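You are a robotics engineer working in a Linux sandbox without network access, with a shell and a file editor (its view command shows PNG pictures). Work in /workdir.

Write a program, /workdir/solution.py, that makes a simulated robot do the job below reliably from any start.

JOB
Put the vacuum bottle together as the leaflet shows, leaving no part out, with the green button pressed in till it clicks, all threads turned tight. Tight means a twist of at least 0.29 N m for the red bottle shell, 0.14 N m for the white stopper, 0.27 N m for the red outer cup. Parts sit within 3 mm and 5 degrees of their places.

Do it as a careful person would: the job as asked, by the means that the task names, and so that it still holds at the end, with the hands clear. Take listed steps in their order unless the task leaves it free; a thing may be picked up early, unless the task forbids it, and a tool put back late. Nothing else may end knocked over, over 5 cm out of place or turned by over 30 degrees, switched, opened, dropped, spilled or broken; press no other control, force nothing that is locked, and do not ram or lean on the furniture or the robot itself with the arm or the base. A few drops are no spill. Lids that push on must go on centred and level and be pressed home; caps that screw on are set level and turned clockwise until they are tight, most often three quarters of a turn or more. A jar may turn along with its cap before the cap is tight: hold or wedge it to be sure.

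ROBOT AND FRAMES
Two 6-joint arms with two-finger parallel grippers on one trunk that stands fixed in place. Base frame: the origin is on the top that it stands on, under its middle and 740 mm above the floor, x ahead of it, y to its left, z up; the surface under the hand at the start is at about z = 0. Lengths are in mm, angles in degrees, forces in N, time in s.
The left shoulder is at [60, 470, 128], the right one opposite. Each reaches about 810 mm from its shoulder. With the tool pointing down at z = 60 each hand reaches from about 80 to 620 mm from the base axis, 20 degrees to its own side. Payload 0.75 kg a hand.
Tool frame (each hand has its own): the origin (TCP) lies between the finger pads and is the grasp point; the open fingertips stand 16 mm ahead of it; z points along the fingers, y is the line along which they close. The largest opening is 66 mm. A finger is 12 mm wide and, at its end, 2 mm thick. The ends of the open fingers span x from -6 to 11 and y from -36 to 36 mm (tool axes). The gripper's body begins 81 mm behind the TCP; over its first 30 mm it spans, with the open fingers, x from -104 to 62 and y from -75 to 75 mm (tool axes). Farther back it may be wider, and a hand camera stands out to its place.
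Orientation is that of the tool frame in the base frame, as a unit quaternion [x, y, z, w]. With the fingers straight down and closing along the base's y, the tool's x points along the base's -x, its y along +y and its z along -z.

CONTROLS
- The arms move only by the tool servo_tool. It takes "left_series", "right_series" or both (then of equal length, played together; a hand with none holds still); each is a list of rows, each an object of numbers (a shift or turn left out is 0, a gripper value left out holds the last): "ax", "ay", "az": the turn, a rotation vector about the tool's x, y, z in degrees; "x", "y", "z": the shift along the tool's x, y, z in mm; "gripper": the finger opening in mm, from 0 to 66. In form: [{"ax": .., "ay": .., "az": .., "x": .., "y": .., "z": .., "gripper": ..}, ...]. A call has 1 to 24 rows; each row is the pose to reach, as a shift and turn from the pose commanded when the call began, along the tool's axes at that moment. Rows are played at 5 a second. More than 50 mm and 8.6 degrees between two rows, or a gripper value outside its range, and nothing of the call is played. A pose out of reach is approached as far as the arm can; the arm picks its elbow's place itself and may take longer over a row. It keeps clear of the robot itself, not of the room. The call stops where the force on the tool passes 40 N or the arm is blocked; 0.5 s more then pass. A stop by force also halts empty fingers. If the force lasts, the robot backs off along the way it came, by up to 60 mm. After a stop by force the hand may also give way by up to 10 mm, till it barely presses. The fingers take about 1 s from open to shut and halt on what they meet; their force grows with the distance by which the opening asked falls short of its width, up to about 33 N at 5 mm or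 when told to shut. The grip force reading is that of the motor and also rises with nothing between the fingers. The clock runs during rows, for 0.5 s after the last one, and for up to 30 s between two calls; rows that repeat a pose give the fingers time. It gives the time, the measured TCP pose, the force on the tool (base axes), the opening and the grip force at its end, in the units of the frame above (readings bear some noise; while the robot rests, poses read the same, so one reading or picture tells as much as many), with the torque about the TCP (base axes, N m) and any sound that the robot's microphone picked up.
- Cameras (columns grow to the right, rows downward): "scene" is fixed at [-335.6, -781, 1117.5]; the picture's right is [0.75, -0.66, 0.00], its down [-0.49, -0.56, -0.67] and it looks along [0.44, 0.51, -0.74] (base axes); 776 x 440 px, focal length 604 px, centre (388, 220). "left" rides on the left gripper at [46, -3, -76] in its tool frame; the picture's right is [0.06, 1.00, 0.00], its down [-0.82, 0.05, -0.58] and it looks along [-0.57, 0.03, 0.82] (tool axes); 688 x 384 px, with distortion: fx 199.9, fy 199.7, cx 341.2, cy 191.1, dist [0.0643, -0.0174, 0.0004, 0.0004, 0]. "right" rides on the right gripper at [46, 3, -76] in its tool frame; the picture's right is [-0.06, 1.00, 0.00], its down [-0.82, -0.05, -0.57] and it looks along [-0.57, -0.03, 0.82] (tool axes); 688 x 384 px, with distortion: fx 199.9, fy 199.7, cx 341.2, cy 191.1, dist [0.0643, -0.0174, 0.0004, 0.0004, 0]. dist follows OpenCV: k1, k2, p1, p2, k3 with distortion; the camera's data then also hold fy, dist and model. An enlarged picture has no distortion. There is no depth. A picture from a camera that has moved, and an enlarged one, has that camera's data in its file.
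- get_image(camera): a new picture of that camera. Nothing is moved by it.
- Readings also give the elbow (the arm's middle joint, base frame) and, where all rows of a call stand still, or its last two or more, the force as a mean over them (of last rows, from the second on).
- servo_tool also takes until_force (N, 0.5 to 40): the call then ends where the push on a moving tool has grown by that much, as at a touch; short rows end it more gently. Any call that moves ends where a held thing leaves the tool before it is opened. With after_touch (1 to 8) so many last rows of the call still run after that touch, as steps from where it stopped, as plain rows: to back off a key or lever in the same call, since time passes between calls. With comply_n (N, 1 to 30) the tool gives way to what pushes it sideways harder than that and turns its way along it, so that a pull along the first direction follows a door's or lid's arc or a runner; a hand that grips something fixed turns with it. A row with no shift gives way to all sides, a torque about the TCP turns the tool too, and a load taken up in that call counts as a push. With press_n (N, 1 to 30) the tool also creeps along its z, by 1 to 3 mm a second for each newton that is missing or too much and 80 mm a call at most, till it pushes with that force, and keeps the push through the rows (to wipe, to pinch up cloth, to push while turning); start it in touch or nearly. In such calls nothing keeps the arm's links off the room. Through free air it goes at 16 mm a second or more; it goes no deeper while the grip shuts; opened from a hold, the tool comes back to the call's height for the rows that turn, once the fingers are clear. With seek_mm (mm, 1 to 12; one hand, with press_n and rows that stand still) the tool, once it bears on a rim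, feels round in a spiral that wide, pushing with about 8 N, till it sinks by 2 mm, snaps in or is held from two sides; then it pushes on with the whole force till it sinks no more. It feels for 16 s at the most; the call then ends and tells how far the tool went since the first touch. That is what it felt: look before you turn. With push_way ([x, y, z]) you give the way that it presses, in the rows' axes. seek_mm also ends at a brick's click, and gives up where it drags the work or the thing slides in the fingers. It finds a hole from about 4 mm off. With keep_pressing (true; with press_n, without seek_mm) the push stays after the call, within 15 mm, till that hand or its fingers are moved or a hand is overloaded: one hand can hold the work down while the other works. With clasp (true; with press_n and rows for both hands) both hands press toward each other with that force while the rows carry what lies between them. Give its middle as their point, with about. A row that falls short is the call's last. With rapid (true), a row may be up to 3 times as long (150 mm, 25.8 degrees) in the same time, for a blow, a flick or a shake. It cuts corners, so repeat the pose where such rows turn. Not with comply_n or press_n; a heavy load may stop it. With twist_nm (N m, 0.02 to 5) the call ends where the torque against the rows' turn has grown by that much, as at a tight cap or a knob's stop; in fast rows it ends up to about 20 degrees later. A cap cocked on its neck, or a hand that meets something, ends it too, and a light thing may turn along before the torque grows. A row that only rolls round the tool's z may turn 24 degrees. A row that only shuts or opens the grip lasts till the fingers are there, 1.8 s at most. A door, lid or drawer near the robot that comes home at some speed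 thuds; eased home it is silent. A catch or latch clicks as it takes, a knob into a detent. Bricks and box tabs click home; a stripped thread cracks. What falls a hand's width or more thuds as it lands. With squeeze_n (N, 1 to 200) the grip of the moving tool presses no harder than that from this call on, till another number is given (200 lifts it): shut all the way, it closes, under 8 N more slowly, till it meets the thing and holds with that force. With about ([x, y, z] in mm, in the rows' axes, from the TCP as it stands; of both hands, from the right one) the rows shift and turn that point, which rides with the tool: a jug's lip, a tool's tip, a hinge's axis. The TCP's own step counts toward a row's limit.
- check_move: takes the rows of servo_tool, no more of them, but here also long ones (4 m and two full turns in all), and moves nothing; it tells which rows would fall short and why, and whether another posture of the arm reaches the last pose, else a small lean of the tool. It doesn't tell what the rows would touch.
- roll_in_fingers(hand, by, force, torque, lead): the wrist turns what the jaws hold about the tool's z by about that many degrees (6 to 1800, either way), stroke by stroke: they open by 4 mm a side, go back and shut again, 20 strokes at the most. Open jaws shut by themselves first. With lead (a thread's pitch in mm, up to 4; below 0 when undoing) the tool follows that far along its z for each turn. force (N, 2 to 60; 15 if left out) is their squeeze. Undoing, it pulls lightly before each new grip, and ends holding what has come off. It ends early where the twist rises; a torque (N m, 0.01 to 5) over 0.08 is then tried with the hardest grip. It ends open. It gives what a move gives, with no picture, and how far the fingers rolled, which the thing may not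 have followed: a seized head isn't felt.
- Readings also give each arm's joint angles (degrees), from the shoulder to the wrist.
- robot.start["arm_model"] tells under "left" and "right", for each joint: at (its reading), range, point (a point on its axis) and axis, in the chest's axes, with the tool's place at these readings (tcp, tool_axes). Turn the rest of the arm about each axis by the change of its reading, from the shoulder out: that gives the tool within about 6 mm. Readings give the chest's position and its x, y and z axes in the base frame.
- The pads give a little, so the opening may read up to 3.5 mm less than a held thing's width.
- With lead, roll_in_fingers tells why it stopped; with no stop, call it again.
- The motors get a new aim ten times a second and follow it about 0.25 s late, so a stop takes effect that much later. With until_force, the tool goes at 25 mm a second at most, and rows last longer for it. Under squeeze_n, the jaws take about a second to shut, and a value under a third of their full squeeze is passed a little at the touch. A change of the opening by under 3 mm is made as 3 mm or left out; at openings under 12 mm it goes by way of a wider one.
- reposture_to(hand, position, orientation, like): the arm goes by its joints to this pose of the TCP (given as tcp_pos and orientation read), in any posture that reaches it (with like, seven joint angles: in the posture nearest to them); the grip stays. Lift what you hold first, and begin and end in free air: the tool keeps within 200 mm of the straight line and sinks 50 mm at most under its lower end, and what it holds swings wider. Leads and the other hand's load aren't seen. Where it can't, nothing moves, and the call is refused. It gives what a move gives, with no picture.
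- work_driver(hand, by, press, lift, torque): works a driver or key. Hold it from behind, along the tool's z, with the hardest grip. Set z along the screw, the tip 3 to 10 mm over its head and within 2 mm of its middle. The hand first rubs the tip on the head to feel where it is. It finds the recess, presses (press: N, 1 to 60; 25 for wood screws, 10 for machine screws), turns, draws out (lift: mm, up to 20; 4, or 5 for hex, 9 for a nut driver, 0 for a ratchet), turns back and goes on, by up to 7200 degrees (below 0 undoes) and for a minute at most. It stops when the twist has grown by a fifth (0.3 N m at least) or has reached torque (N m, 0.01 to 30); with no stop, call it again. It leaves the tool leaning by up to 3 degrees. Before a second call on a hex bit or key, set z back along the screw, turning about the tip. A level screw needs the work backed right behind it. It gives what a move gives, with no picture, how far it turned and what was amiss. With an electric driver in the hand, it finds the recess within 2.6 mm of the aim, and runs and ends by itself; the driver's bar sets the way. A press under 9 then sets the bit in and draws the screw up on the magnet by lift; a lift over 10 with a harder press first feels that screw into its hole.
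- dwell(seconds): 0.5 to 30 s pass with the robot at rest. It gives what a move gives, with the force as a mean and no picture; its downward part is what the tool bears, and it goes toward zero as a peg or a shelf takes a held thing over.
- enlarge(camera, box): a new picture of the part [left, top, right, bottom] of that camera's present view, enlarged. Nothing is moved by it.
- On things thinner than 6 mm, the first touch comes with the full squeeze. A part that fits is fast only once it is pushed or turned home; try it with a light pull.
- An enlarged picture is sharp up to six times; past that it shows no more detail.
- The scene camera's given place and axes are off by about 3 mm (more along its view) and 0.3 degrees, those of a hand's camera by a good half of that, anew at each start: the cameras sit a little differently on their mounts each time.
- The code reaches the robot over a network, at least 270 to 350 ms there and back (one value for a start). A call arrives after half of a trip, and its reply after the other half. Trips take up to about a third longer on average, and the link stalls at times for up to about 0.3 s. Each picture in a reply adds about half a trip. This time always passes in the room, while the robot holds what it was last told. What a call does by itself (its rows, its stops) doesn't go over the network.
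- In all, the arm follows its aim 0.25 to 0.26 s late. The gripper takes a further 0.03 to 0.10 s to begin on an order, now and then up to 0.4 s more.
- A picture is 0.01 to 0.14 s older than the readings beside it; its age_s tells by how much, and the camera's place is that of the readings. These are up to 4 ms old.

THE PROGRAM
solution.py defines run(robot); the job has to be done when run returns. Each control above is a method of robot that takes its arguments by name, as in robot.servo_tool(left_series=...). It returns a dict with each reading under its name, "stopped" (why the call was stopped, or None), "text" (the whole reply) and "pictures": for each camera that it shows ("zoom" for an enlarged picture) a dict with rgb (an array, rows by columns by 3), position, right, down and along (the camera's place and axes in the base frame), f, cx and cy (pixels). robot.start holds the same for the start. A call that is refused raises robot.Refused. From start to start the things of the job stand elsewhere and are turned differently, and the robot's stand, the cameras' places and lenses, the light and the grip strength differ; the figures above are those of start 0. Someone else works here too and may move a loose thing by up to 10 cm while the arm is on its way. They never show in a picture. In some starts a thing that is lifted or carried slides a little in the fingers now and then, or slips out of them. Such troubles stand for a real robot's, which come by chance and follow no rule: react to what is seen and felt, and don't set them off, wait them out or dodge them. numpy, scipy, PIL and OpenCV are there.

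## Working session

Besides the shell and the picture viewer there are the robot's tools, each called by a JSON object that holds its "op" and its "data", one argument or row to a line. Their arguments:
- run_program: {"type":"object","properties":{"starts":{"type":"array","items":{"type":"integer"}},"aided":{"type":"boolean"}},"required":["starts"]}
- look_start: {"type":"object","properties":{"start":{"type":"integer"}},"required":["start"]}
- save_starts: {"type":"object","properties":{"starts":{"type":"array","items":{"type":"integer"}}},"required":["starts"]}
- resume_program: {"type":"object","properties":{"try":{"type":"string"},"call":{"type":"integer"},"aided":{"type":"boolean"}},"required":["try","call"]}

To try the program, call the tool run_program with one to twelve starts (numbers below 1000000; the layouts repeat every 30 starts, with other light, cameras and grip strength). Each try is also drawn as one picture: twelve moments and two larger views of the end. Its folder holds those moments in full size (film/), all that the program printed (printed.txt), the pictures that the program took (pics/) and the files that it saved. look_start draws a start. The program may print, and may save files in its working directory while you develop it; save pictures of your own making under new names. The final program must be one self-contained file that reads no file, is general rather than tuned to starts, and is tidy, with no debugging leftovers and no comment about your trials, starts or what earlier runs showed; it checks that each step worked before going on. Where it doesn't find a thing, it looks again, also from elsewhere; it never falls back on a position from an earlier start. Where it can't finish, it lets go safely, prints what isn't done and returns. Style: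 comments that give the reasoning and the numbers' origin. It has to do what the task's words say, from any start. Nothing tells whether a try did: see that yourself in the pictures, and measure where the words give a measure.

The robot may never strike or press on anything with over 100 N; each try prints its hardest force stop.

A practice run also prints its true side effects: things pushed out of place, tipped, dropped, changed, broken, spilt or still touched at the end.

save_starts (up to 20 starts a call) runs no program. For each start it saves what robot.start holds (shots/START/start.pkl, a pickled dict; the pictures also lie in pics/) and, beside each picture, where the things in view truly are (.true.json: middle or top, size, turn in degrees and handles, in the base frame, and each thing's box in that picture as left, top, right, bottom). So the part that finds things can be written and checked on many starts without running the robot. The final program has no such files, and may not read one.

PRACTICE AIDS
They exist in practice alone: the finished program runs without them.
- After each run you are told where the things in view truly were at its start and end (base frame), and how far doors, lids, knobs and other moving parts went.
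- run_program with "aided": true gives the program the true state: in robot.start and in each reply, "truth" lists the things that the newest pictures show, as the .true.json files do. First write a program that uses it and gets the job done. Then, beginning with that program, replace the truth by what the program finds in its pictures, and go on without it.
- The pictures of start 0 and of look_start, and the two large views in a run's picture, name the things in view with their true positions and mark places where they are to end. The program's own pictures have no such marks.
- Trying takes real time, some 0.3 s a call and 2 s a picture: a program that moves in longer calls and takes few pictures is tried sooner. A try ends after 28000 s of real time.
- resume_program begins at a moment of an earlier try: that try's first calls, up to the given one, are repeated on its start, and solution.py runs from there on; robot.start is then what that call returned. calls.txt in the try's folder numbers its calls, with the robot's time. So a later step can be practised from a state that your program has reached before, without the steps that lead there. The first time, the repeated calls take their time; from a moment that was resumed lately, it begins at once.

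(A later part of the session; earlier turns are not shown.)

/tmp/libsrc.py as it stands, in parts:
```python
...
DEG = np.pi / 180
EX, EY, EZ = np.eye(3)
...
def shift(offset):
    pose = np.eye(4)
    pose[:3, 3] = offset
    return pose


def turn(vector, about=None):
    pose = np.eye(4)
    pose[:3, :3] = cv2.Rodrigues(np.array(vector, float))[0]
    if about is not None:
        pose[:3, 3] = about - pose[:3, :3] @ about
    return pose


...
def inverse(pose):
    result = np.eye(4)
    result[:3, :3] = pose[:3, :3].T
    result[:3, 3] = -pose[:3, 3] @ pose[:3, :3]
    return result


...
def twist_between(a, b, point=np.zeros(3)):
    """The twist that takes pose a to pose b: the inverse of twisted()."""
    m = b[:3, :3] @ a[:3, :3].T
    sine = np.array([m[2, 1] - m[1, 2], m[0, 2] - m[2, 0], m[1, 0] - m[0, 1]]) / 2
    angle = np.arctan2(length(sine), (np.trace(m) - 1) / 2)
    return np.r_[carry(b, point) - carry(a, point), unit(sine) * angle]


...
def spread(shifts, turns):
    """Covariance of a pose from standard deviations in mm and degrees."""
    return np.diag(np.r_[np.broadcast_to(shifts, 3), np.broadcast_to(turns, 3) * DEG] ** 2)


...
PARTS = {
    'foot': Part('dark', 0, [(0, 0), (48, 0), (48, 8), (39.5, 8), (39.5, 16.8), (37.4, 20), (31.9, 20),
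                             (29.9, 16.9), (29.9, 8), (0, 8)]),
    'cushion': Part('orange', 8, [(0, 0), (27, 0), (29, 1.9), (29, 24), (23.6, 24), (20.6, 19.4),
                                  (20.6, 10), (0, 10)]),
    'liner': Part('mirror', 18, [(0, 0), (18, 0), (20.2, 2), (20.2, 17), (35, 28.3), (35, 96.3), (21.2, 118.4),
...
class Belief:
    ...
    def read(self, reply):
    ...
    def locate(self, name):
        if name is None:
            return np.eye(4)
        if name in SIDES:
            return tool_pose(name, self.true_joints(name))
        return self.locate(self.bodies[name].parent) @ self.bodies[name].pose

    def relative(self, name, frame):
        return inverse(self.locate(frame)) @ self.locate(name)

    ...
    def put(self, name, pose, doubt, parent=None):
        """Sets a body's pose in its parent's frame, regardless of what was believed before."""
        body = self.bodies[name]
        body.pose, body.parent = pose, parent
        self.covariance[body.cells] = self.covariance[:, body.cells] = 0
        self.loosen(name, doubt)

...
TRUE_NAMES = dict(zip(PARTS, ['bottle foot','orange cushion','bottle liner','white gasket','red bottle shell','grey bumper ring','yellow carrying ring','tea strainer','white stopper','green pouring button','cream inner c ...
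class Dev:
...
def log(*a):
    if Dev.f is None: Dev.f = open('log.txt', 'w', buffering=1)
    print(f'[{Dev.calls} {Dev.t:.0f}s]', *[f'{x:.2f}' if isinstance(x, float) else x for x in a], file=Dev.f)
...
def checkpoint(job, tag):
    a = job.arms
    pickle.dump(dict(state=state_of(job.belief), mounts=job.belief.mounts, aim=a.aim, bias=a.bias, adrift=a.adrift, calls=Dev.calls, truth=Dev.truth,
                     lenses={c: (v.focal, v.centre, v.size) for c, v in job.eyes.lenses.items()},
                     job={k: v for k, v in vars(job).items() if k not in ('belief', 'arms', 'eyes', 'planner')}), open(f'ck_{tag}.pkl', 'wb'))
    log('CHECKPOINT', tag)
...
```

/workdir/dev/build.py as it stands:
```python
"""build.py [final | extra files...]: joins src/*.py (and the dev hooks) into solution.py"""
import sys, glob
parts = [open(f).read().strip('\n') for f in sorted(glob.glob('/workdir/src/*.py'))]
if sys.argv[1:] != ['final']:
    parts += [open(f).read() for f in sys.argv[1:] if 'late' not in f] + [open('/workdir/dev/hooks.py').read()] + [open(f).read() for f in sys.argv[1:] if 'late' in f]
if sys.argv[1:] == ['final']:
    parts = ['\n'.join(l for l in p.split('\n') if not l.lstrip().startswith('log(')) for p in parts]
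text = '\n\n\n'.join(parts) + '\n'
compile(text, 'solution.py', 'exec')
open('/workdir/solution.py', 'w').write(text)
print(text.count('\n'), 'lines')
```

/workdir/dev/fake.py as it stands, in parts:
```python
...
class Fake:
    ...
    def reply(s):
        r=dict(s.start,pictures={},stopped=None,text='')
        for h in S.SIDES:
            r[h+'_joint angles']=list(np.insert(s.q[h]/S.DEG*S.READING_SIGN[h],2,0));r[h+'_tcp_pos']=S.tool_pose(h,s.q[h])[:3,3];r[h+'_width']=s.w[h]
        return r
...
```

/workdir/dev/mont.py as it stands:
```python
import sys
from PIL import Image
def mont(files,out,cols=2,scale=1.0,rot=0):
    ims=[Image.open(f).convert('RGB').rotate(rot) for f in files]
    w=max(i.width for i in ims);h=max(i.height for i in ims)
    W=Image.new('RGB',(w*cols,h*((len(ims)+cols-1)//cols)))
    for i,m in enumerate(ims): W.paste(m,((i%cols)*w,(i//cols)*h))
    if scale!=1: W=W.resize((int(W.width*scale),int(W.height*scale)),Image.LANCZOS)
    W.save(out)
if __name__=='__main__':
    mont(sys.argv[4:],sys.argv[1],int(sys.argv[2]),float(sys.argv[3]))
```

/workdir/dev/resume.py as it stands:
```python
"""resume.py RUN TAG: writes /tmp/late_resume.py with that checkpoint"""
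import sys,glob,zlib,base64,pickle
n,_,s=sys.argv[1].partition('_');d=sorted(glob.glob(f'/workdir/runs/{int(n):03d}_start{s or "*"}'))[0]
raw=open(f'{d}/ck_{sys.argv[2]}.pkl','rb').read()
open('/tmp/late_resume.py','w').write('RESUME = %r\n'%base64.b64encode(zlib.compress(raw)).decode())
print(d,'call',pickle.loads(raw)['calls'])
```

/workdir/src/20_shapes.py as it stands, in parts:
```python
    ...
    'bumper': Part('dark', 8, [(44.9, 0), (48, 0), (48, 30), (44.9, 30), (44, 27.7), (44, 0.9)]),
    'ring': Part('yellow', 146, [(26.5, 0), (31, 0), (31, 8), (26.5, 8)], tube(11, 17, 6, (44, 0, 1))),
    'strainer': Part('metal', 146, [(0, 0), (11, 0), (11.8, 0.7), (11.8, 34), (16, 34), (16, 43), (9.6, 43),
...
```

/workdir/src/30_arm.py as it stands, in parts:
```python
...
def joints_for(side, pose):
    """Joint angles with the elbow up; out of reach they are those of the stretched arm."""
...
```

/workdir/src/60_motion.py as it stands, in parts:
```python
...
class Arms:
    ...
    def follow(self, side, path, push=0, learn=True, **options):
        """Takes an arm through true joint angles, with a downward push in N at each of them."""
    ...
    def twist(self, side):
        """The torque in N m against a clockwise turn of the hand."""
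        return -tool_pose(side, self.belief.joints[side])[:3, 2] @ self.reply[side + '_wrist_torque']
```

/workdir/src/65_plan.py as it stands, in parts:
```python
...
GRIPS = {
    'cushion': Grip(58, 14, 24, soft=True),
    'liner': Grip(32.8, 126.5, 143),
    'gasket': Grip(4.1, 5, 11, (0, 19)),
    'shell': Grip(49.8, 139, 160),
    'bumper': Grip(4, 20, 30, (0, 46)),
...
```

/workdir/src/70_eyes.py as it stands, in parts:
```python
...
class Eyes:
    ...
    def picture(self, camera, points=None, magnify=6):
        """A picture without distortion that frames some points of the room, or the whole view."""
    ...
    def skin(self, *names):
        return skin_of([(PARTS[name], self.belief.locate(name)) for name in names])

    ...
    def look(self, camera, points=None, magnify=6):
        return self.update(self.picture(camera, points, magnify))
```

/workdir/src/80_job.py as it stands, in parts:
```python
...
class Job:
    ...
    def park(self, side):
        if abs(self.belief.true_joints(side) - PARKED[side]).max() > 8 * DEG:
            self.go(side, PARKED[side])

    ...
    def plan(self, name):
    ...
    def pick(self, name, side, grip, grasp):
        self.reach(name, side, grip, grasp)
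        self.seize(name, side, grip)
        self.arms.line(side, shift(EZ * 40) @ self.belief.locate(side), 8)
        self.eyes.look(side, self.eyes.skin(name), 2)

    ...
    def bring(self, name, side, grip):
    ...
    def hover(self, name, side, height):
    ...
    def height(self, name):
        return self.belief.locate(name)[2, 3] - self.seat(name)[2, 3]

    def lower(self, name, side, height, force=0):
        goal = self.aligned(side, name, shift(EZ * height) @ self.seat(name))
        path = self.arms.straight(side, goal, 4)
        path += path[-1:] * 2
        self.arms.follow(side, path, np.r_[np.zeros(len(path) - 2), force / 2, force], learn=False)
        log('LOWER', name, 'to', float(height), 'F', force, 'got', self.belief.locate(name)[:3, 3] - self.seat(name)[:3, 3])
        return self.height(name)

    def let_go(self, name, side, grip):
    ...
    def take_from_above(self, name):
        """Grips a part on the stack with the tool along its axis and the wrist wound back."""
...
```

```bash
cd /workdir && python3 dev/mont.py /tmp/a.png 4 0.5 runs/003_start0/pics/0{0,1,2}*_zoom.png && ls runs/003_start0/pics/*_zoom.png | wc -l
```

```text
Traceback (most recent call last):
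  File "/workdir/dev/mont.py", line 11, in <module>
    mont(sys.argv[4:],sys.argv[1],int(sys.argv[2]),float(sys.argv[3]))
    ~~~~^^^^^^^^^^^^^^^^^^^^^^^^^^^^^^^^^^^^^^^^^^^^^^^^^^^^^^^^^^^^^^
  File "/workdir/dev/mont.py", line 4, in mont
    ims=[Image.open(f).convert('RGB').rotate(rot) for f in files]
         ~~~~~~~~~~^^^
FileNotFoundError: [Errno 2] No such file or directory: 'runs/003_start0/pics/02*_zoom.png'
```

View /tmp/a.png

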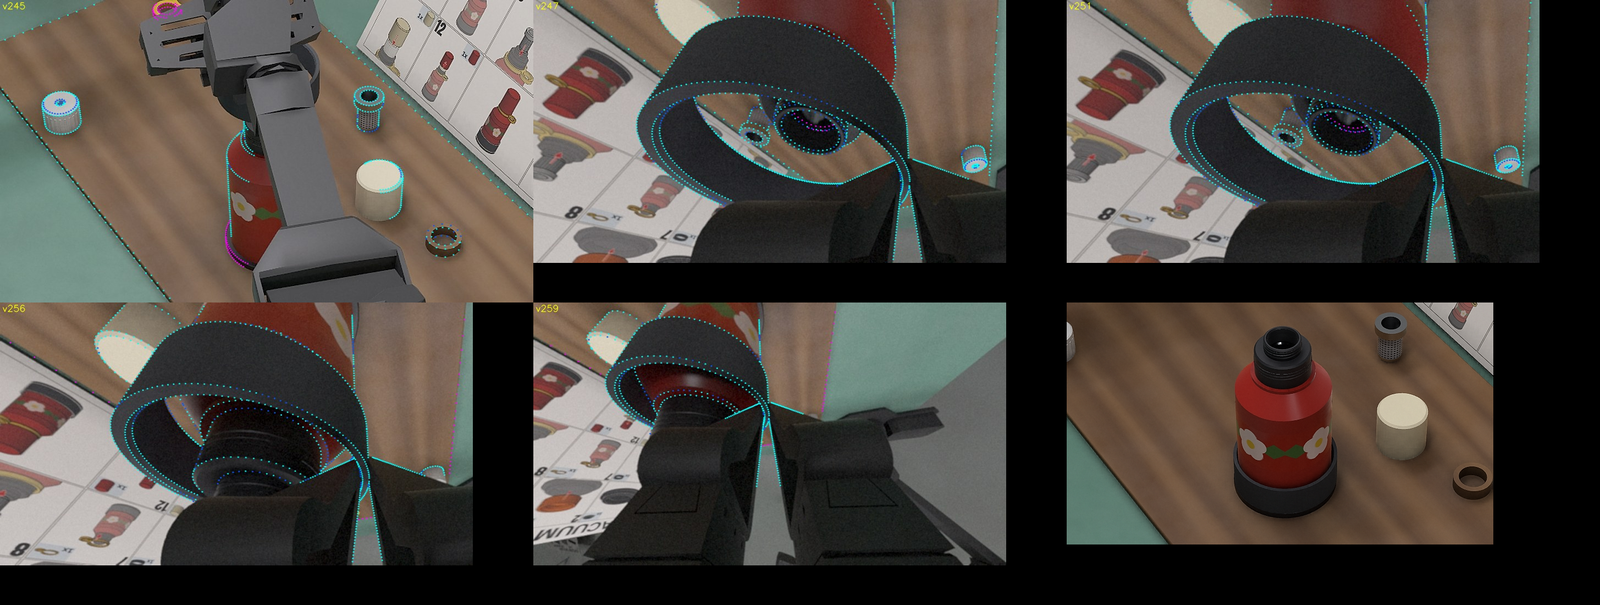

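```bash
cd /workdir && ls runs/003_start0/pics/ | tr '\n' ' '; python3 dev/mont.py /tmp/a.png 4 0.5 runs/003_start0/pics/*_zoom.png
```

```text
000_left.json 000_left.png 000_right.json 000_right.png 000_scene.json 000_scene.png 001_zoom.json 001_zoom.png 002_zoom.json 002_zoom.png 003_zoom.json 003_zoom.png 004_zoom.json 004_zoom.png 005_zoom.json 005_zoom.png 006_zoom.json 006_zoom.png 007_zoom.json 007_zoom.png 008_zoom.json 008_zoom.png 010_zoom.json 010_zoom.png 
```

View /tmp/a.png

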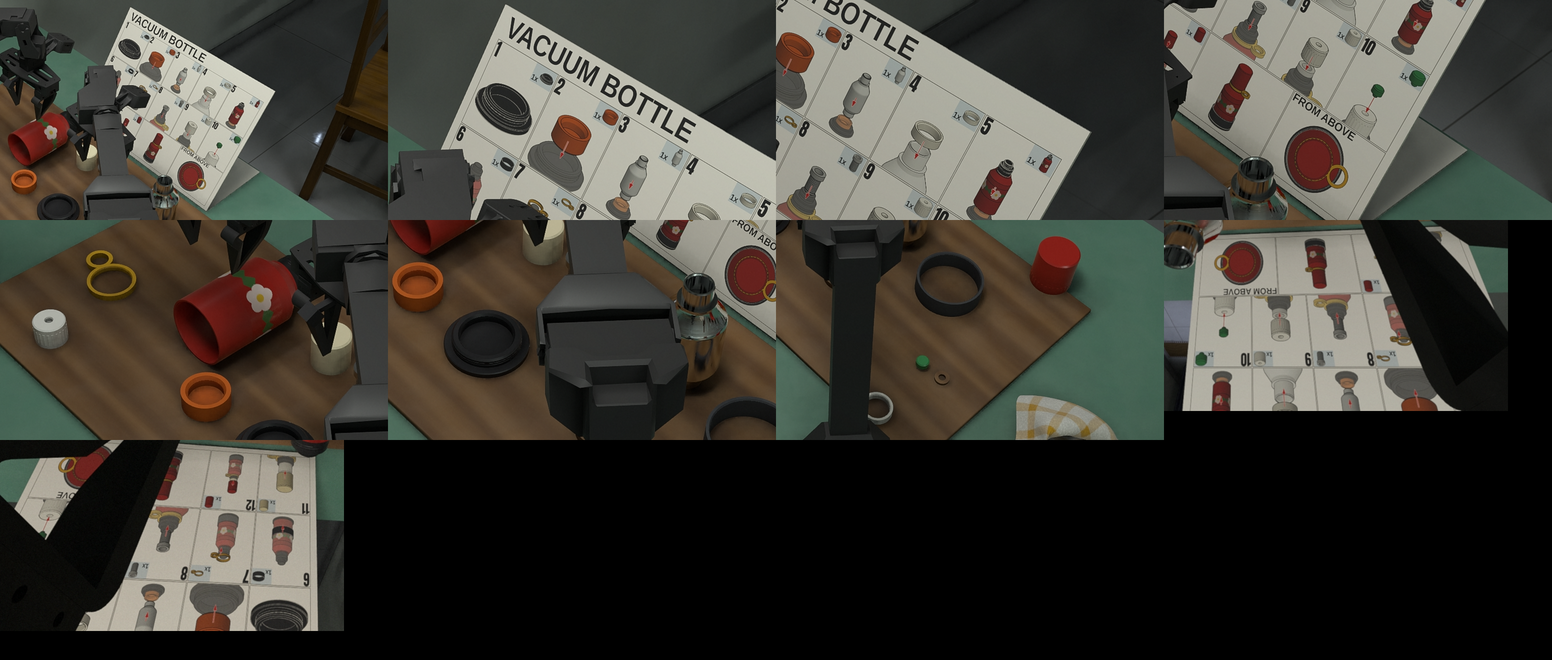

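```bash
cd /workdir && cat > dev/x3.py <<'E'
def tr(job, *names):
    job.eyes.picture('scene', job.eyes.skin('foot', *names))
    return [(n, Dev.fresh[TRUE_NAMES[n]]['centre'], Dev.fresh[TRUE_NAMES[n]]['yaw'], Dev.fresh[TRUE_NAMES[n]]['tilt']) for n in ('foot',) + names if TRUE_NAMES[n] in Dev.fresh]
def fetch(job, name):
    _, side, grip, grasp, _ = job.plan(name)
    job.pick(name, side, grip, grasp)
    log('INHAND', twist_between(inverse(grasp), job.belief.relative(name, side), PARTS[name].centre) / np.repeat([1, DEG], 3))
    job.bring(name, side, grip)
    return side, grip
def experiment(job):
    job.belief.put('bumper', shift(EZ * 8), spread(.5, .3), 'foot')
    PARTS['ring'].seat = 144
    name = 'ring'
    side, grip = fetch(job, name)
    job.hover(name, side, 42)
    job.hover(name, side, 29)
    checkpoint(job, 'ringover')
    job.lower(name, side, 14)
    job.lower(name, side, 2)
    job.eyes.look(side)
    job.let_go(name, side, grip)
    job.eyes.look(side)
    job.park(side)
    log(tr(job, 'ring'))
    checkpoint(job, 'strainer')
    name = 'strainer'
    side, grip = fetch(job, name)
    job.hover(name, side, 40)
    checkpoint(job, 'strainerover')
    job.lower(name, side, 24)
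    job.lower(name, side, 8)
    job.eyes.look(side)
    job.lower(name, side, 0, 3)
    job.let_go(name, side, grip)
    job.eyes.look(side)
    job.park(side)
    log(tr(job, 'strainer', 'ring'))
    checkpoint(job, 'stopper')
E
python3 dev/resume.py 22 ring; python3 dev/build.py dev/x3.py /tmp/late_resume.py
```

```text
/workdir/runs/022_start7 call 265
1497 lines
```

{"op": "resume_program", "data": {
  "try": "runs/022_start7",
  "call": 265,
  "aided": true
}}

```text
start 7: the program ran to its end; ended at 554 s after 50 calls; force stops 0; side effects: none; picture: runs/023_start7/film.png
truly, at the start (base frame, mm): orange cushion middle [208.0, 52.0, 20.0], turned 93.0 degrees; bottle liner middle [318.0, -110.0, 81.0], turned -90.0 degrees; white gasket middle [230.0, -268.0, 14.0], turned 5.0 degrees; grey bumper ring middle [464.0, -214.0, 23.0], turned 149.0 degrees; yellow carrying ring middle [433.0, 446.0, 12.0], turned -175.0 degrees; tea strainer middle [489.0, 149.0, 30.0], turned -81.0 degrees; cream inner cup middle [426.0, 43.0, 30.0], turned 99.0 degrees; red bottle shell middle [343.0, 223.0, 51.0], turned -5.0 degrees; white stopper middle [210.0, 342.0, 23.0], turned 178.0 degrees; green pouring button middle [309.0, -335.0, 15.0], turned 61.0 degrees; red outer cup middle [531.0, -359.0, 41.0], turned -68.0 degrees; bottle foot middle [308.0, 60.0, 18.0], turned -90.0 degrees; bottle work board middle [363.0, 60.0, 10.0], turned -90.0 degrees; leaflet middle [656.0, 60.0, 133.0], turned -90.0 degrees
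truly, at the end (base frame, mm): grey bumper ring middle [307.0, 62.0, 31.0], turned -153.0 degrees; yellow carrying ring middle [306.0, 48.0, 155.0], turned -90.0 degrees; tea strainer middle [307.0, 63.0, 176.0], turned -90.0 degrees; cream inner cup middle [426.0, 43.0, 30.0], turned 99.0 degrees; red bottle shell middle [306.0, 63.0, 102.0], turned 58.0 degrees; white stopper middle [210.0, 342.0, 23.0], turned 178.0 degrees; red outer cup middle [531.0, -359.0, 41.0], turned -68.0 degrees; yellow teacloth middle [307.0, -504.0, 26.0], its own corners [[310.0, -473.0, 1.0], [400.0, -546.0, 1.0], [336.0, -447.0, 1.0], [192.0, -516.0, 1.0]], 17% lying open
```

```bash
cd /workdir && dev/P 23 "ring|strain|shell"; ls runs/023_start7/v*.jpg | tr '\n' ' '; python3 dev/mont.py /tmp/a.png 4 0.45 runs/023_start7/v*.jpg
```

```text
[265 0s] PLAN ring 1.19 ('left',) (-15,)
[267 472s] + ring q0.71 vis1.00 n242 sur1.7 jump [-0.1 -3.3 -1.7] [ 1. 0.3 -0.6] err[-0.2 0.6 0.5] tilt 0.1/0
[269 474s] + ring q0.63 vis1.00 n553 sur0.7 jump [-0.2 -0.4 -0.4] [ 0.2 0.5 -0.1] err[-0.2 0.5 0.5] tilt 0.1/0
[271 479s] GRIP ring 31.20
[273 482s] - ring q0.49 vis0.81 n518 sur0.9 jump [-1.1 -0.7 -0.4] [ 0.2 1. -0.6] err[-1. 1.7 0.8] tilt 0.4/0
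[273 482s] INHAND [-0.74 1.67 -1.6 -0.23 -0.14 0.3 ]
[273 482s] HOVER ring 0.92
[276 489s] + shell q0.68 vis0.53 n145 sur0.3 jump [-0.5 -0.4 -0.1] [0.1 0. 0. ] err[ 1. -0.4 -0.7] tilt 0.3/0
[276 489s] + ring q0.71 vis0.81 n267 sur0.9 jump [-1.2 -0.7 -0.8] [ 1. 1. -0.6] err[ 0.7 -0.9 2. ] tilt 1.3/1
[277 489s] + shell q0.76 vis0.64 n346 sur0.9 jump [-0.5 0.1 -0.2] [ 0.1 -0. 0. ] err[ 0.5 -0.4 -0.7] tilt 0.3/0
[277 489s] + ring q0.69 vis0.71 n247 sur2.1 jump [-0.5 0.8 0.6] [ 1.4 -0.9 -0. ] err[-0.1 -0.8 0.8] tilt 0.5/1
[277 489s] + strainer q0.65 vis1.00 n117 sur0.1 jump [ 0. 0. -0.] [-0. 0. -0.] err[ 0.3 -0.1 -0.3] tilt 0.5/0
[277 489s] MISS [ 2.81 1.55 -12.55] [-0.26 -0.41 -1.01] sd [0.38 0.32 0.38]
[279 492s] + shell q0.59 vis0.47 n245 sur0.2 jump [-0.1 0.1 0.1] [-0.2 -0. -0. ] err[ 0.4 -0.5 -0.7] tilt 0.3/0
[279 492s] + ring q0.60 vis0.81 n517 sur0.8 jump [-0.3 -0. -0.5] [0.6 0.4 0.7] err[ 0.2 -0.8 1.6] tilt 0.3/1
[279 492s] MISS [ 0.19 0.55 -0.22] [ 0.34 -0.01 0.07] sd [0.32 0.3 0.44]
[279 492s] MISS [ 0.19 0.55 -13.22] [ 0.34 -0.01 0.07] sd [0.32 0.3 0.44]
[282 495s] + shell q0.53 vis0.45 n227 sur0.4 jump [ 0.3 0.1 -0.1] [ 0.1 0.1 -0. ] err[ 0.4 -0.5 -0.7] tilt 0.3/0
[282 495s] + ring q0.65 vis0.81 n517 sur0.5 jump [-0.2 -0.1 -0.2] [0.3 0.5 0.5] err[-0.3 -1.2 1.5] tilt 0.1/1
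[282 495s] MISS [-0.26 -0.07 1.83] [ 0.05 -0.07 -0.15] sd [0.32 0.28 0.42]
[282 495s] CHECKPOINT ringover
[283 498s] LOWER ring to 14.00 F 0 got [-0.24 -0.46 13.57]
[284 500s] LOWER ring to 2.00 F 0 got [-0.84 -0.62 0.68]
[285 500s] + shell q0.60 vis0.43 n150 sur0.5 jump [-0.2 0. 0.2] [-0.1 -0.1 0. ] err[ 0.4 -0.4 -0.7] tilt 0.3/0
[285 500s] + ring q0.75 vis0.49 n159 sur0.6 jump [-0.1 -0. -0.4] [0.5 0.1 0.3] err[-0.3 -0.2 1.2] tilt 0.4/0
[289 506s] + shell q0.67 vis0.74 n212 sur0.9 jump [-0.3 0.4 -1. ] [0.2 0.1 0. ] err[ 0.8 0.4 -0.6] tilt 0.3/0
[289 506s] + ring q0.81 vis0.68 n161 sur0.8 jump [1. 0.1 0.1] [1.7 0.5 0.5] err[-0.4 -0.5 2.9] tilt 1.6/0
[291 512s] [('ring', [306.0, 48.0, 155.0], -90.0, 0)]
[291 512s] CHECKPOINT strainer
[291 512s] PLAN strainer 0.48 ('left',) (-15,)
[293 516s] + strainer q0.65 vis1.00 n85 sur0.3 jump [-0.1 -0.1 0. ] [-0. 0.1 0. ] err[ 0.3 -0.2 -0.3] tilt 0.5/0
[295 519s] + strainer q0.62 vis1.00 n224 sur0.2 jump [-0.2 -0.2 -0.1] [ 0. -0. -0.] err[ 0.3 -0.2 -0.2] tilt 0.5/0
[298 526s] GRIP strainer 30.80
[300 528s] + strainer q0.76 vis1.00 n261 sur1.0 jump [-1.8 -0.1 0.2] [-0.1 0.5 0.6] err[ 0.5 -0.4 0.5] tilt 0.5/1
[300 528s] INHAND [-1.51 0.28 -2.05 -0.94 -0.43 0.34]
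[300 528s] HOVER strainer 0.03
[302 533s] + shell q0.80 vis0.69 n180 sur0.6 jump [-0.1 0. 0.5] [-0. -0.1 -0.1] err[ 0.8 -0.1 -0.6] tilt 0.3/0
[302 533s] + ring q0.82 vis0.57 n114 sur3.3 jump [ 0.9 -1.2 -0.5] [-0. 0.1 0.5] err[-0.3 -0.2 1.5] tilt 1.5/0
[302 533s] + strainer q0.73 vis1.00 n121 sur0.6 jump [ 0.3 -0.2 0.1] [0.6 0.4 0.5] err[0.2 0. 0.4] tilt 1.1/1
[303 533s] + shell q0.70 vis0.67 n347 sur0.8 jump [-0. 0.3 -0.2] [ 0.1 -0. 0. ] err[ 0.6 -0.5 -0.6] tilt 0.3/0
[303 533s] + ring q0.76 vis0.75 n233 sur1.6 jump [-0.1 0.2 -0.1] [ 1.3 -0.8 0.2] err[-0.5 -0.6 1. ] tilt 0.7/0
[303 533s] + strainer q0.72 vis0.68 n89 sur0.6 jump [-0.2 -0.3 -0.1] [ 0.1 0.2 -0.2] err[-0.1 -0.2 0.6] tilt 1.1/1
[303 533s] MISS [ 2.52 -0.42 -12.74] [-0.97 0.55 -0. ] sd [0.33 0.3 0.3 ]
[305 536s] + shell q0.79 vis0.67 n345 sur1.1 jump [-0.4 -0.1 0. ] [-0. -0.1 -0.2] err[ 0.5 -0.6 -0.6] tilt 0.2/0
[305 536s] + ring q0.84 vis0.55 n217 sur1.7 jump [ 0.3 0.1 -0.7] [-0.1 -0.6 -0.3] err[-0.5 -0.4 0.8] tilt 0.9/0
[305 536s] + strainer q0.73 vis1.00 n227 sur0.9 jump [-0.3 0. 0. ] [-0.2 -0.4 -0.5] err[-0.3 -1. -0. ] tilt 0.3/0
[305 536s] MISS [-0.03 -0.26 -1.17] [ 0.2 -0.28 -0. ] sd [0.32 0.28 0.38]
[305 536s] CHECKPOINT strainerover
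[306 539s] LOWER strainer to 24.00 F 0 got [-0.09 0.73 23.69]
[307 541s] LOWER strainer to 8.00 F 0 got [-0.01 0.4 6.94]
[308 541s] + shell q0.74 vis0.63 n195 sur0.5 jump [-0. -0.1 0.3] [-0. -0.1 -0.1] err[ 0.5 -0.6 -0.7] tilt 0.2/0
[308 541s] + ring q0.79 vis0.44 n111 sur1.0 jump [ 0.1 0.2 -0.6] [ 0.2 0.1 -0.1] err[-0.5 -0.3 0.7] tilt 0.9/0
[308 541s] + strainer q0.83 vis0.77 n93 sur0.3 jump [ 0.1 -0.1 0. ] [0.2 0. 0. ] err[ 0.2 -0.7 -0.1] tilt 0.1/0
[309 544s] LOWER strainer to 0.00 F 3 got [ 0.13 -0.33 0.01]
[313 549s] + shell q0.74 vis0.61 n163 sur0.2 jump [0. 0.1 0.5] [ 0. -0. -0.] err[ 0.6 -0.8 -0.7] tilt 0.2/0
[313 549s] + ring q0.84 vis0.62 n126 sur1.1 jump [ 0.2 0.4 -1. ] [-0.2 0. 0.1] err[-0.3 -0.5 0.8] tilt 1.1/0
[313 549s] + strainer q0.84 vis0.79 n67 sur0.4 jump [-0.2 -0.3 -0.6] [-0.2 -0.1 -0.1] err[-0.4 -0.1 -0. ] tilt 0.5/0
[315 554s] [('strainer', [307.0, 63.0, 176.0], -90.0, 0), ('ring', [306.0, 48.0, 155.0], -90.0, 0)]
[315 554s] CHECKPOINT stopper
[315 554s] END cpu 5.07
runs/023_start7/v267.jpg runs/023_start7/v269.jpg runs/023_start7/v273.jpg runs/023_start7/v276.jpg runs/023_start7/v277.jpg runs/023_start7/v279.jpg runs/023_start7/v282.jpg runs/023_start7/v285.jpg runs/023_start7/v289.jpg runs/023_start7/v293.jpg runs/023_start7/v295.jpg runs/023_start7/v300.jpg runs/023_start7/v302.jpg runs/023_start7/v303.jpg runs/023_start7/v305.jpg runs/023_start7/v308.jpg runs/023_start7/v313.jpg 
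```

View /tmp/a.png

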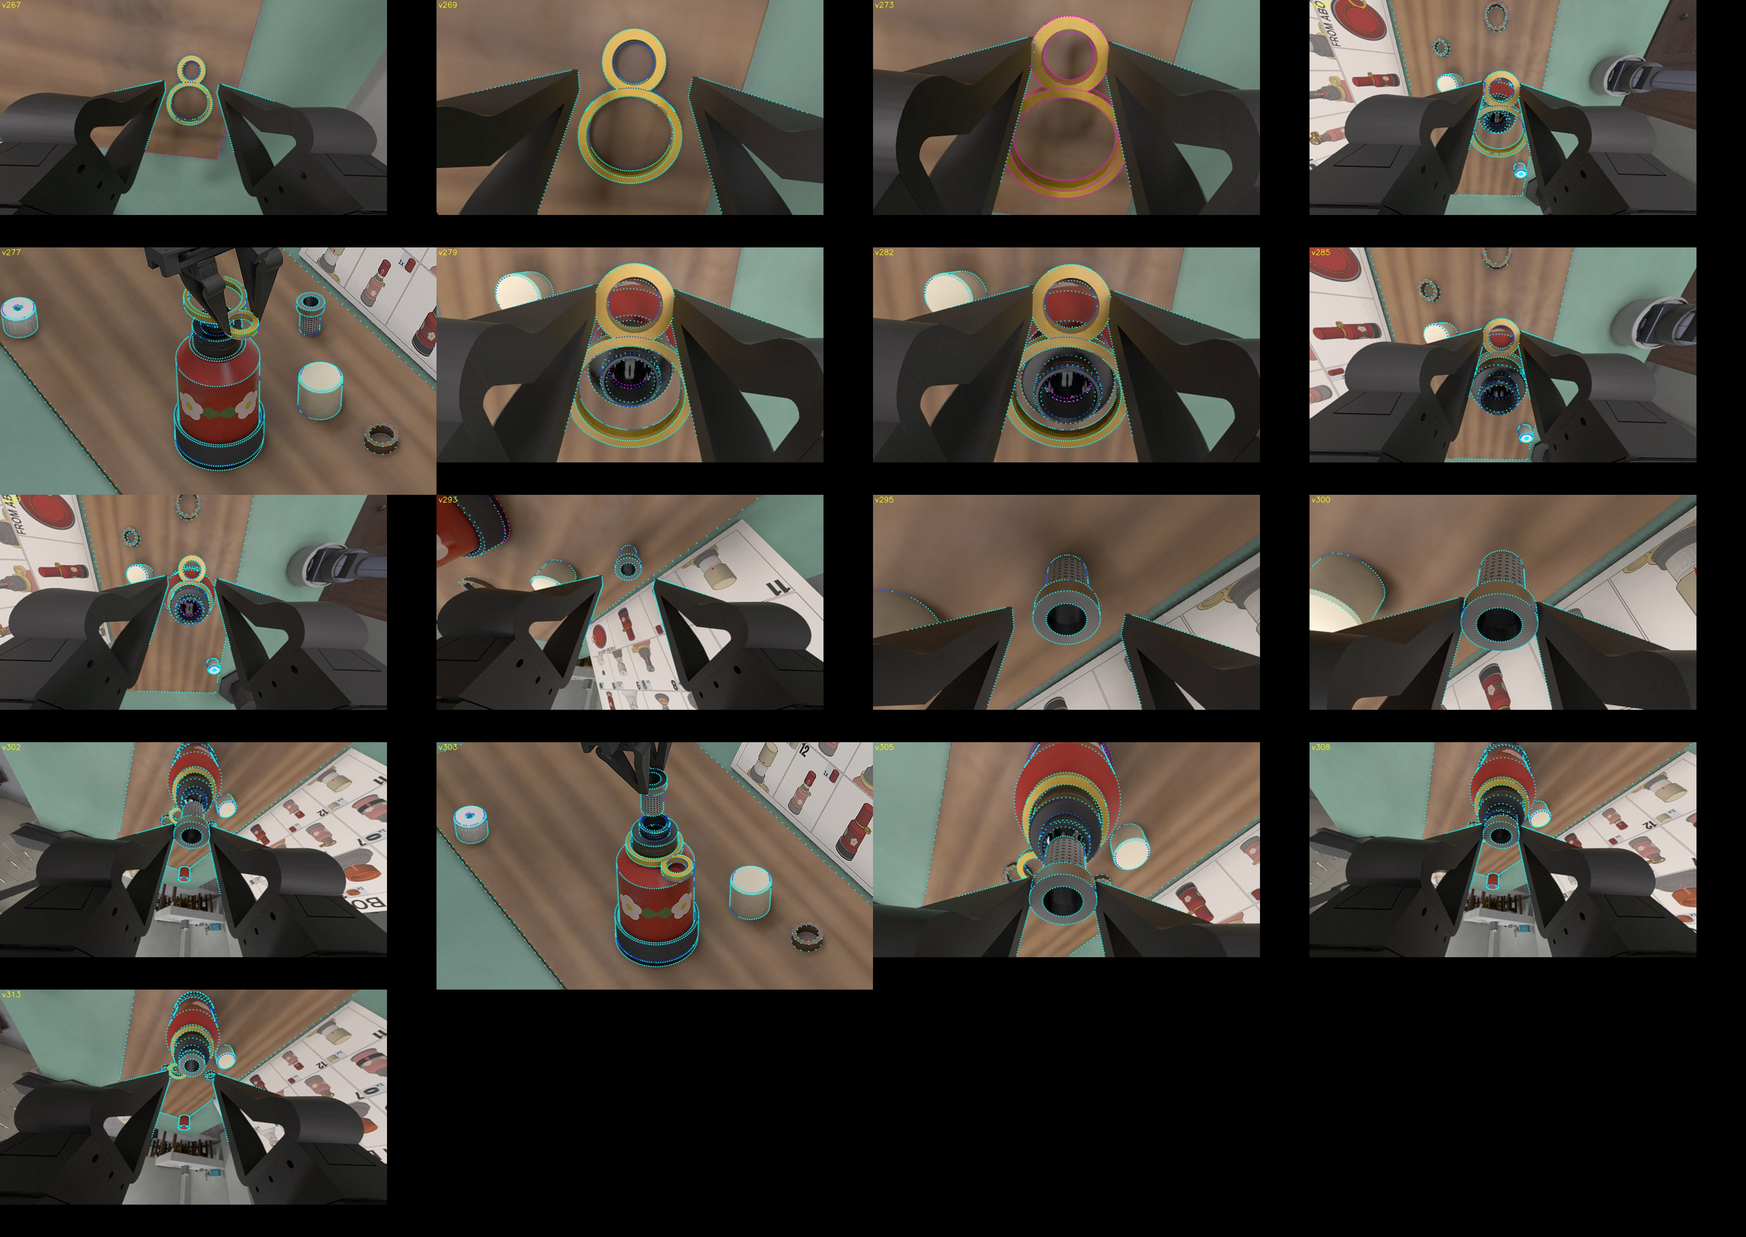

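```bash
cd /workdir; awk '/^def tr\(/,/^# =====/' runs/021_start7/solution.py | head -70; dev/L 21 | head -70
```

```text
def tr(job, *names):
    job.eyes.picture('scene', job.eyes.skin('foot', *names))
    return [(n, Dev.fresh[TRUE_NAMES[n]]['centre'], Dev.fresh[TRUE_NAMES[n]]['yaw'], Dev.fresh[TRUE_NAMES[n]]['tilt']) for n in ('foot',) + names if TRUE_NAMES[n] in Dev.fresh]
def experiment(job):
    job.belief.put('shell', shift(EZ * 8), spread(.5, .3), 'foot')
    name = 'bumper'
    _, side, grip, grasp, _ = job.plan(name)
    job.pick(name, side, grip, grasp)
    log('INHAND', twist_between(inverse(grasp), job.belief.relative(name, side), PARTS[name].centre) / np.repeat([1, DEG], 3))
    job.bring(name, side, grip)
    job.hover(name, side, 170)
    job.hover(name, side, 124)
    checkpoint(job, 'over')
    job.lower(name, side, 105)
    job.eyes.look(side)
    job.let_go(name, side, grip)
    job.park(side)
    log(tr(job, 'bumper'))
    checkpoint(job, 'ring')



# ======================= development hooks =======================
[230 0s] PLAN bumper 1.44 ('right',) (-30,)
[240 426s] GRIP bumper 3.20
[242 428s] INHAND [ 0.8   0.02 -2.49  0.76 -0.11 -1.41]
[242 428s] HOVER bumper inf
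[242 428s] Traceback (most recent call last):
  File "solution.py", line 1469, in run
    try: experiment(resumed(robot)) if 'RESUME' in globals() else _run(robot)
         ~~~~~~~~~~^^^^^^^^^^^^^^^^
  File "solution.py", line 1364, in experiment
    job.bring(name, side, grip)
    ~~~~~~~~~^^^^^^^^^^^^^^^^^^
  File "solution.py", line 1234, in bring
    self.go(side, joints_for(side, shift(EZ * rise) @ target @ grasp), held=name)
                                   ~~~~~~~~~~~~~~~~~~~~~~~~~~^~~~~~~
ValueError: matmul: Input operand 1 does not have enough dimensions (has 0, gufunc core with signature (n?,k),(k,m?)->(n?,m?) requires 1)

[242 428s] END cpu 1.76
```

```bash
cd /workdir && awk '/^def strokes\(/,/^# =====/' runs/020_start7/solution.py | head -60; dev/L 20 | head -70
```

```text
def strokes(job, name, force, count, step=20, limit=0.5):
    b, a = job.belief, job.arms
    for k in range(count):
        side = job.take_from_above(name)
        hand0 = b.locate(side); axis = b.locate(name)[:3, 3]; total = 0
        for i in range(320 // step):
            drop = shift(EZ * (b.locate(side)[2, 3] - hand0[2, 3] - .2))
            path = [joints_for(side, drop @ turn(-EZ * (total + step * f) * DEG, axis) @ hand0) for f in (.25, .5, .75, 1)]
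            total += step
            st = a.follow(side, path, force, learn=False)
            log('TURN', total, 'h', job.height(name), 'M', a.twist(side), 'lag', (a.aim[side] - b.joints[side])[5] / DEG, 'F', a.reply[side + '_force'], st or '', tr(job, name) if i % 4 == 3 or a.twist(side) > .2 else '')
            if a.twist(side) > limit or st: break
        job.let_go(name, side, GRIPS[name])
        if i < 320 // step - 1: break
def experiment(job):
    strokes(job, 'shell', 10, 3)
    job.park('left')
    job.eyes.look('scene', job.eyes.skin('shell', 'foot'))
    log('HEIGHT', job.height('shell'))
    checkpoint(job, 'bumper')



# ======================= development hooks =======================
[150 264s] GRIP shell 49.20
[151 266s] TURN 20 h 3.57 M 0.09 lag 0.34 F [1.7, -1.9, 15.0]  
[152 268s] TURN 40 h 1.72 M 0.13 lag 0.22 F [2.6, -1.2, 16.0]  
[153 270s] TURN 60 h 1.61 M 0.07 lag 0.29 F [1.9, -1.7, 16.8]  
[155 272s] TURN 80 h 1.62 M 0.13 lag 0.22 F [0.7, -0.4, 15.7]  [('foot', [308.0, 60.0, 18.0], -91.0), ('shell', [308.0, 60.0, 108.0], -16.0)]
[156 274s] TURN 100 h 1.34 M 0.11 lag 0.32 F [0.4, -0.8, 16.2]  
[157 276s] TURN 120 h 1.34 M 0.09 lag 0.38 F [0.3, -0.9, 16.3]  
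[158 278s] TURN 140 h 1.15 M 0.09 lag 0.41 F [0.4, -0.4, 14.7]  
[160 280s] TURN 160 h 0.84 M 0.12 lag 0.51 F [0.4, -2.2, 15.3]  [('foot', [307.0, 60.0, 18.0], -93.0), ('shell', [307.0, 61.0, 107.0], -96.0)]
[161 282s] TURN 180 h 0.57 M 0.10 lag 0.41 F [0.3, -1.4, 15.4]  
[162 284s] TURN 200 h 0.46 M 0.12 lag 0.20 F [0.0, -1.9, 17.0]  
[163 286s] TURN 220 h 0.36 M 0.14 lag 0.21 F [-1.6, -2.2, 16.1]  
[165 287s] TURN 240 h 0.05 M 0.08 lag 0.44 F [-0.4, 0.6, 17.1]  [('foot', [307.0, 61.0, 18.0], -93.0), ('shell', [307.0, 60.0, 106.0], -175.0)]
[166 290s] TURN 260 h 0.05 M 0.09 lag 0.41 F [-1.7, 0.4, 16.0]  
[167 292s] TURN 280 h 0.02 M 0.12 lag 0.51 F [-2.4, 1.2, 15.2]  
[168 294s] TURN 300 h -0.28 M 0.12 lag 0.25 F [-1.8, 2.9, 15.6]  
[170 295s] TURN 320 h -0.29 M 0.12 lag 0.32 F [-0.1, 0.4, 17.5]  [('foot', [308.0, 60.0, 18.0], -94.0), ('shell', [308.0, 60.0, 105.0], 105.0)]
[182 323s] GRIP shell 49.20
[183 325s] TURN 20 h 2.91 M 0.10 lag 0.52 F [-0.5, -1.4, 16.9]  
[184 327s] TURN 40 h 2.75 M 0.09 lag 0.48 F [1.4, -2.0, 15.9]  
[185 328s] TURN 60 h 2.59 M 0.13 lag 0.46 F [-0.5, -1.6, 13.8]  
[187 330s] TURN 80 h 2.51 M 0.10 lag 0.34 F [1.0, -2.5, 15.0]  [('foot', [308.0, 60.0, 18.0], -94.0), ('shell', [308.0, 60.0, 105.0], 25.0)]
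[188 333s] TURN 100 h 2.40 M 0.06 lag 0.25 F [2.3, -3.3, 17.2]  
[189 334s] TURN 120 h 2.20 M 0.08 lag 0.47 F [1.9, -4.6, 17.9]  
[190 336s] TURN 140 h 2.12 M 0.12 lag 0.41 F [0.2, -1.2, 16.0]  
[192 338s] TURN 160 h 1.95 M 0.11 lag 0.55 F [1.3, -2.0, 14.6]  [('foot', [307.0, 61.0, 18.0], -94.0), ('shell', [307.0, 61.0, 104.0], -55.0)]
[193 340s] TURN 180 h 1.51 M 0.05 lag 0.40 F [2.0, -3.2, 17.1]  
[194 342s] TURN 200 h 1.33 M 0.09 lag 0.75 F [0.6, -2.3, 16.1]  
[195 344s] TURN 220 h 1.27 M 0.16 lag 0.39 F [1.5, -2.8, 16.6]  
[197 346s] TURN 240 h 1.07 M 0.09 lag 0.52 F [0.6, -1.2, 15.5]  [('foot', [307.0, 61.0, 18.0], -95.0), ('shell', [307.0, 61.0, 103.0], -135.0)]
[198 348s] TURN 260 h 0.99 M 0.11 lag 0.53 F [-0.2, -0.4, 16.3]  
[199 350s] TURN 280 h 0.77 M 0.11 lag 0.52 F [0.4, -1.1, 15.0]  
[200 352s] TURN 300 h 0.50 M 0.11 lag 0.60 F [0.3, -1.4, 14.3]  
[202 354s] TURN 320 h 0.46 M 0.13 lag 0.56 F [0.2, 0.2, 16.3]  [('foot', [307.0, 61.0, 18.0], -95.0), ('shell', [307.0, 61.0, 103.0], 145.0)]
[218 386s] GRIP shell 49.20
[219 388s] TURN 20 h -0.31 M 0.10 lag 0.22 F [0.7, -1.2, 15.9]  
[220 390s] TURN 40 h -0.33 M 0.06 lag 0.48 F [0.6, 0.0, 15.7]  
[221 392s] TURN 60 h -0.54 M 0.10 lag 0.22 F [1.5, -2.5, 14.6]  
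[223 394s] TURN 80 h -3.23 M 0.26 lag 0.85 F [0.5, -1.3, 11.8]  [('foot', [306.0, 63.0, 18.0], -96.0), ('shell', [306.0, 63.0, 102.0], 71.0)]
[225 396s] TURN 100 h -4.52 M 0.54 lag 1.15 F [0.3, -0.8, 13.4]  [('foot', [306.0, 63.0, 18.0], -96.0), ('shell', [306.0, 63.0, 102.0], 58.0)]
[230 406s] HEIGHT -2.25
[230 406s] CHECKPOINT bumper
[230 406s] END cpu 2.94
```

```bash
cd /workdir && sed -i "s/'ring': Part('yellow', 146/'ring': Part('yellow', 143/" src/20_shapes.py && python3 - <<'E'
s=open('/workdir/dev/x3.py').read()
s=s[:s.index('def experiment')]+'''
def strokes(job, name, force, count, step=20, limit=0.5):
    b, a = job.belief, job.arms
    for k in range(count):
        side = job.take_from_above(name)
        hand0 = b.locate(side); axis = b.locate(name)[:3, 3]; total = 0; hard = 0
        while total < 320 and hard < 8:
            st_ = 6 if hard else step
            drop = shift(EZ * (b.locate(side)[2, 3] - hand0[2, 3] - .2))
            path = [joints_for(side, drop @ turn(-EZ * (total + st_ * f) * DEG, axis) @ hand0) for f in (.25, .5, .75, 1)]
            total += st_
            st = a.follow(side, path, force, learn=False)
            hard += bool(hard or a.twist(side) > .2)
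            log('TURN', total, 'h', job.height(name), 'M', a.twist(side), 'lag', (a.aim[side] - b.joints[side])[5] / DEG, 'F', a.reply[side + '_force'], st or '', tr(job, name) if total % 80 == 0 or hard else '')
            if st: break
        job.let_go(name, side, GRIPS[name])
        if hard: break
def experiment(job):
    name = 'stopper'
    side, grip = fetch(job, name)
    job.hover(name, side, 26)
    checkpoint(job, 'stopperover')
    job.lower(name, side, 14)
    job.lower(name, side, 8)
    job.lower(name, side, 2, 5)
    log(tr(job, name))
    job.eyes.look(side)
    job.let_go(name, side, grip)
    job.eyes.look(side)
    log(tr(job, name))
    checkpoint(job, 'screw')
    strokes(job, name, 6, 4)
    job.park(side)
    log(tr(job, name, 'ring', 'shell'))
    checkpoint(job, 'button')
'''
open('/workdir/dev/x3.py','w').write(s)
E
python3 dev/resume.py 23 stopper; python3 dev/build.py dev/x3.py /tmp/late_resume.py
```

```text
/workdir/runs/023_start7 call 315
1503 lines
```

{"op": "resume_program", "data": {
  "try": "runs/023_start7",
  "call": 315,
  "aided": true
}}

```text
start 7: the program ran to its end; ended at 761 s after 122 calls; force stops 0; side effects: none; picture: runs/024_start7/film.png
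truly, at the start (base frame, mm): orange cushion middle [208.0, 52.0, 20.0], turned 93.0 degrees; bottle liner middle [318.0, -110.0, 81.0], turned -90.0 degrees; white gasket middle [230.0, -268.0, 14.0], turned 5.0 degrees; grey bumper ring middle [464.0, -214.0, 23.0], turned 149.0 degrees; yellow carrying ring middle [433.0, 446.0, 12.0], turned -175.0 degrees; tea strainer middle [489.0, 149.0, 30.0], turned -81.0 degrees; cream inner cup middle [426.0, 43.0, 30.0], turned 99.0 degrees; red bottle shell middle [343.0, 223.0, 51.0], turned -5.0 degrees; white stopper middle [210.0, 342.0, 23.0], turned 178.0 degrees; green pouring button middle [309.0, -335.0, 15.0], turned 61.0 degrees; red outer cup middle [531.0, -359.0, 41.0], turned -68.0 degrees; bottle foot middle [308.0, 60.0, 18.0], turned -90.0 degrees; bottle work board middle [363.0, 60.0, 10.0], turned -90.0 degrees; leaflet middle [656.0, 60.0, 133.0], turned -90.0 degrees
truly, at the end (base frame, mm): grey bumper ring middle [310.0, 61.0, 31.0], turned -163.0 degrees; yellow carrying ring middle [305.0, 47.0, 155.0], turned -104.0 degrees; cream inner cup middle [426.0, 43.0, 30.0], turned 99.0 degrees; red bottle shell middle [310.0, 62.0, 102.0], turned 44.0 degrees; white stopper middle [310.0, 62.0, 191.0], turned 148.0 degrees; red outer cup middle [531.0, -359.0, 41.0], turned -68.0 degrees; yellow teacloth middle [307.0, -504.0, 26.0], its own corners [[310.0, -473.0, 1.0], [400.0, -546.0, 1.0], [336.0, -447.0, 1.0], [192.0, -516.0, 1.0]], 17% lying open
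```

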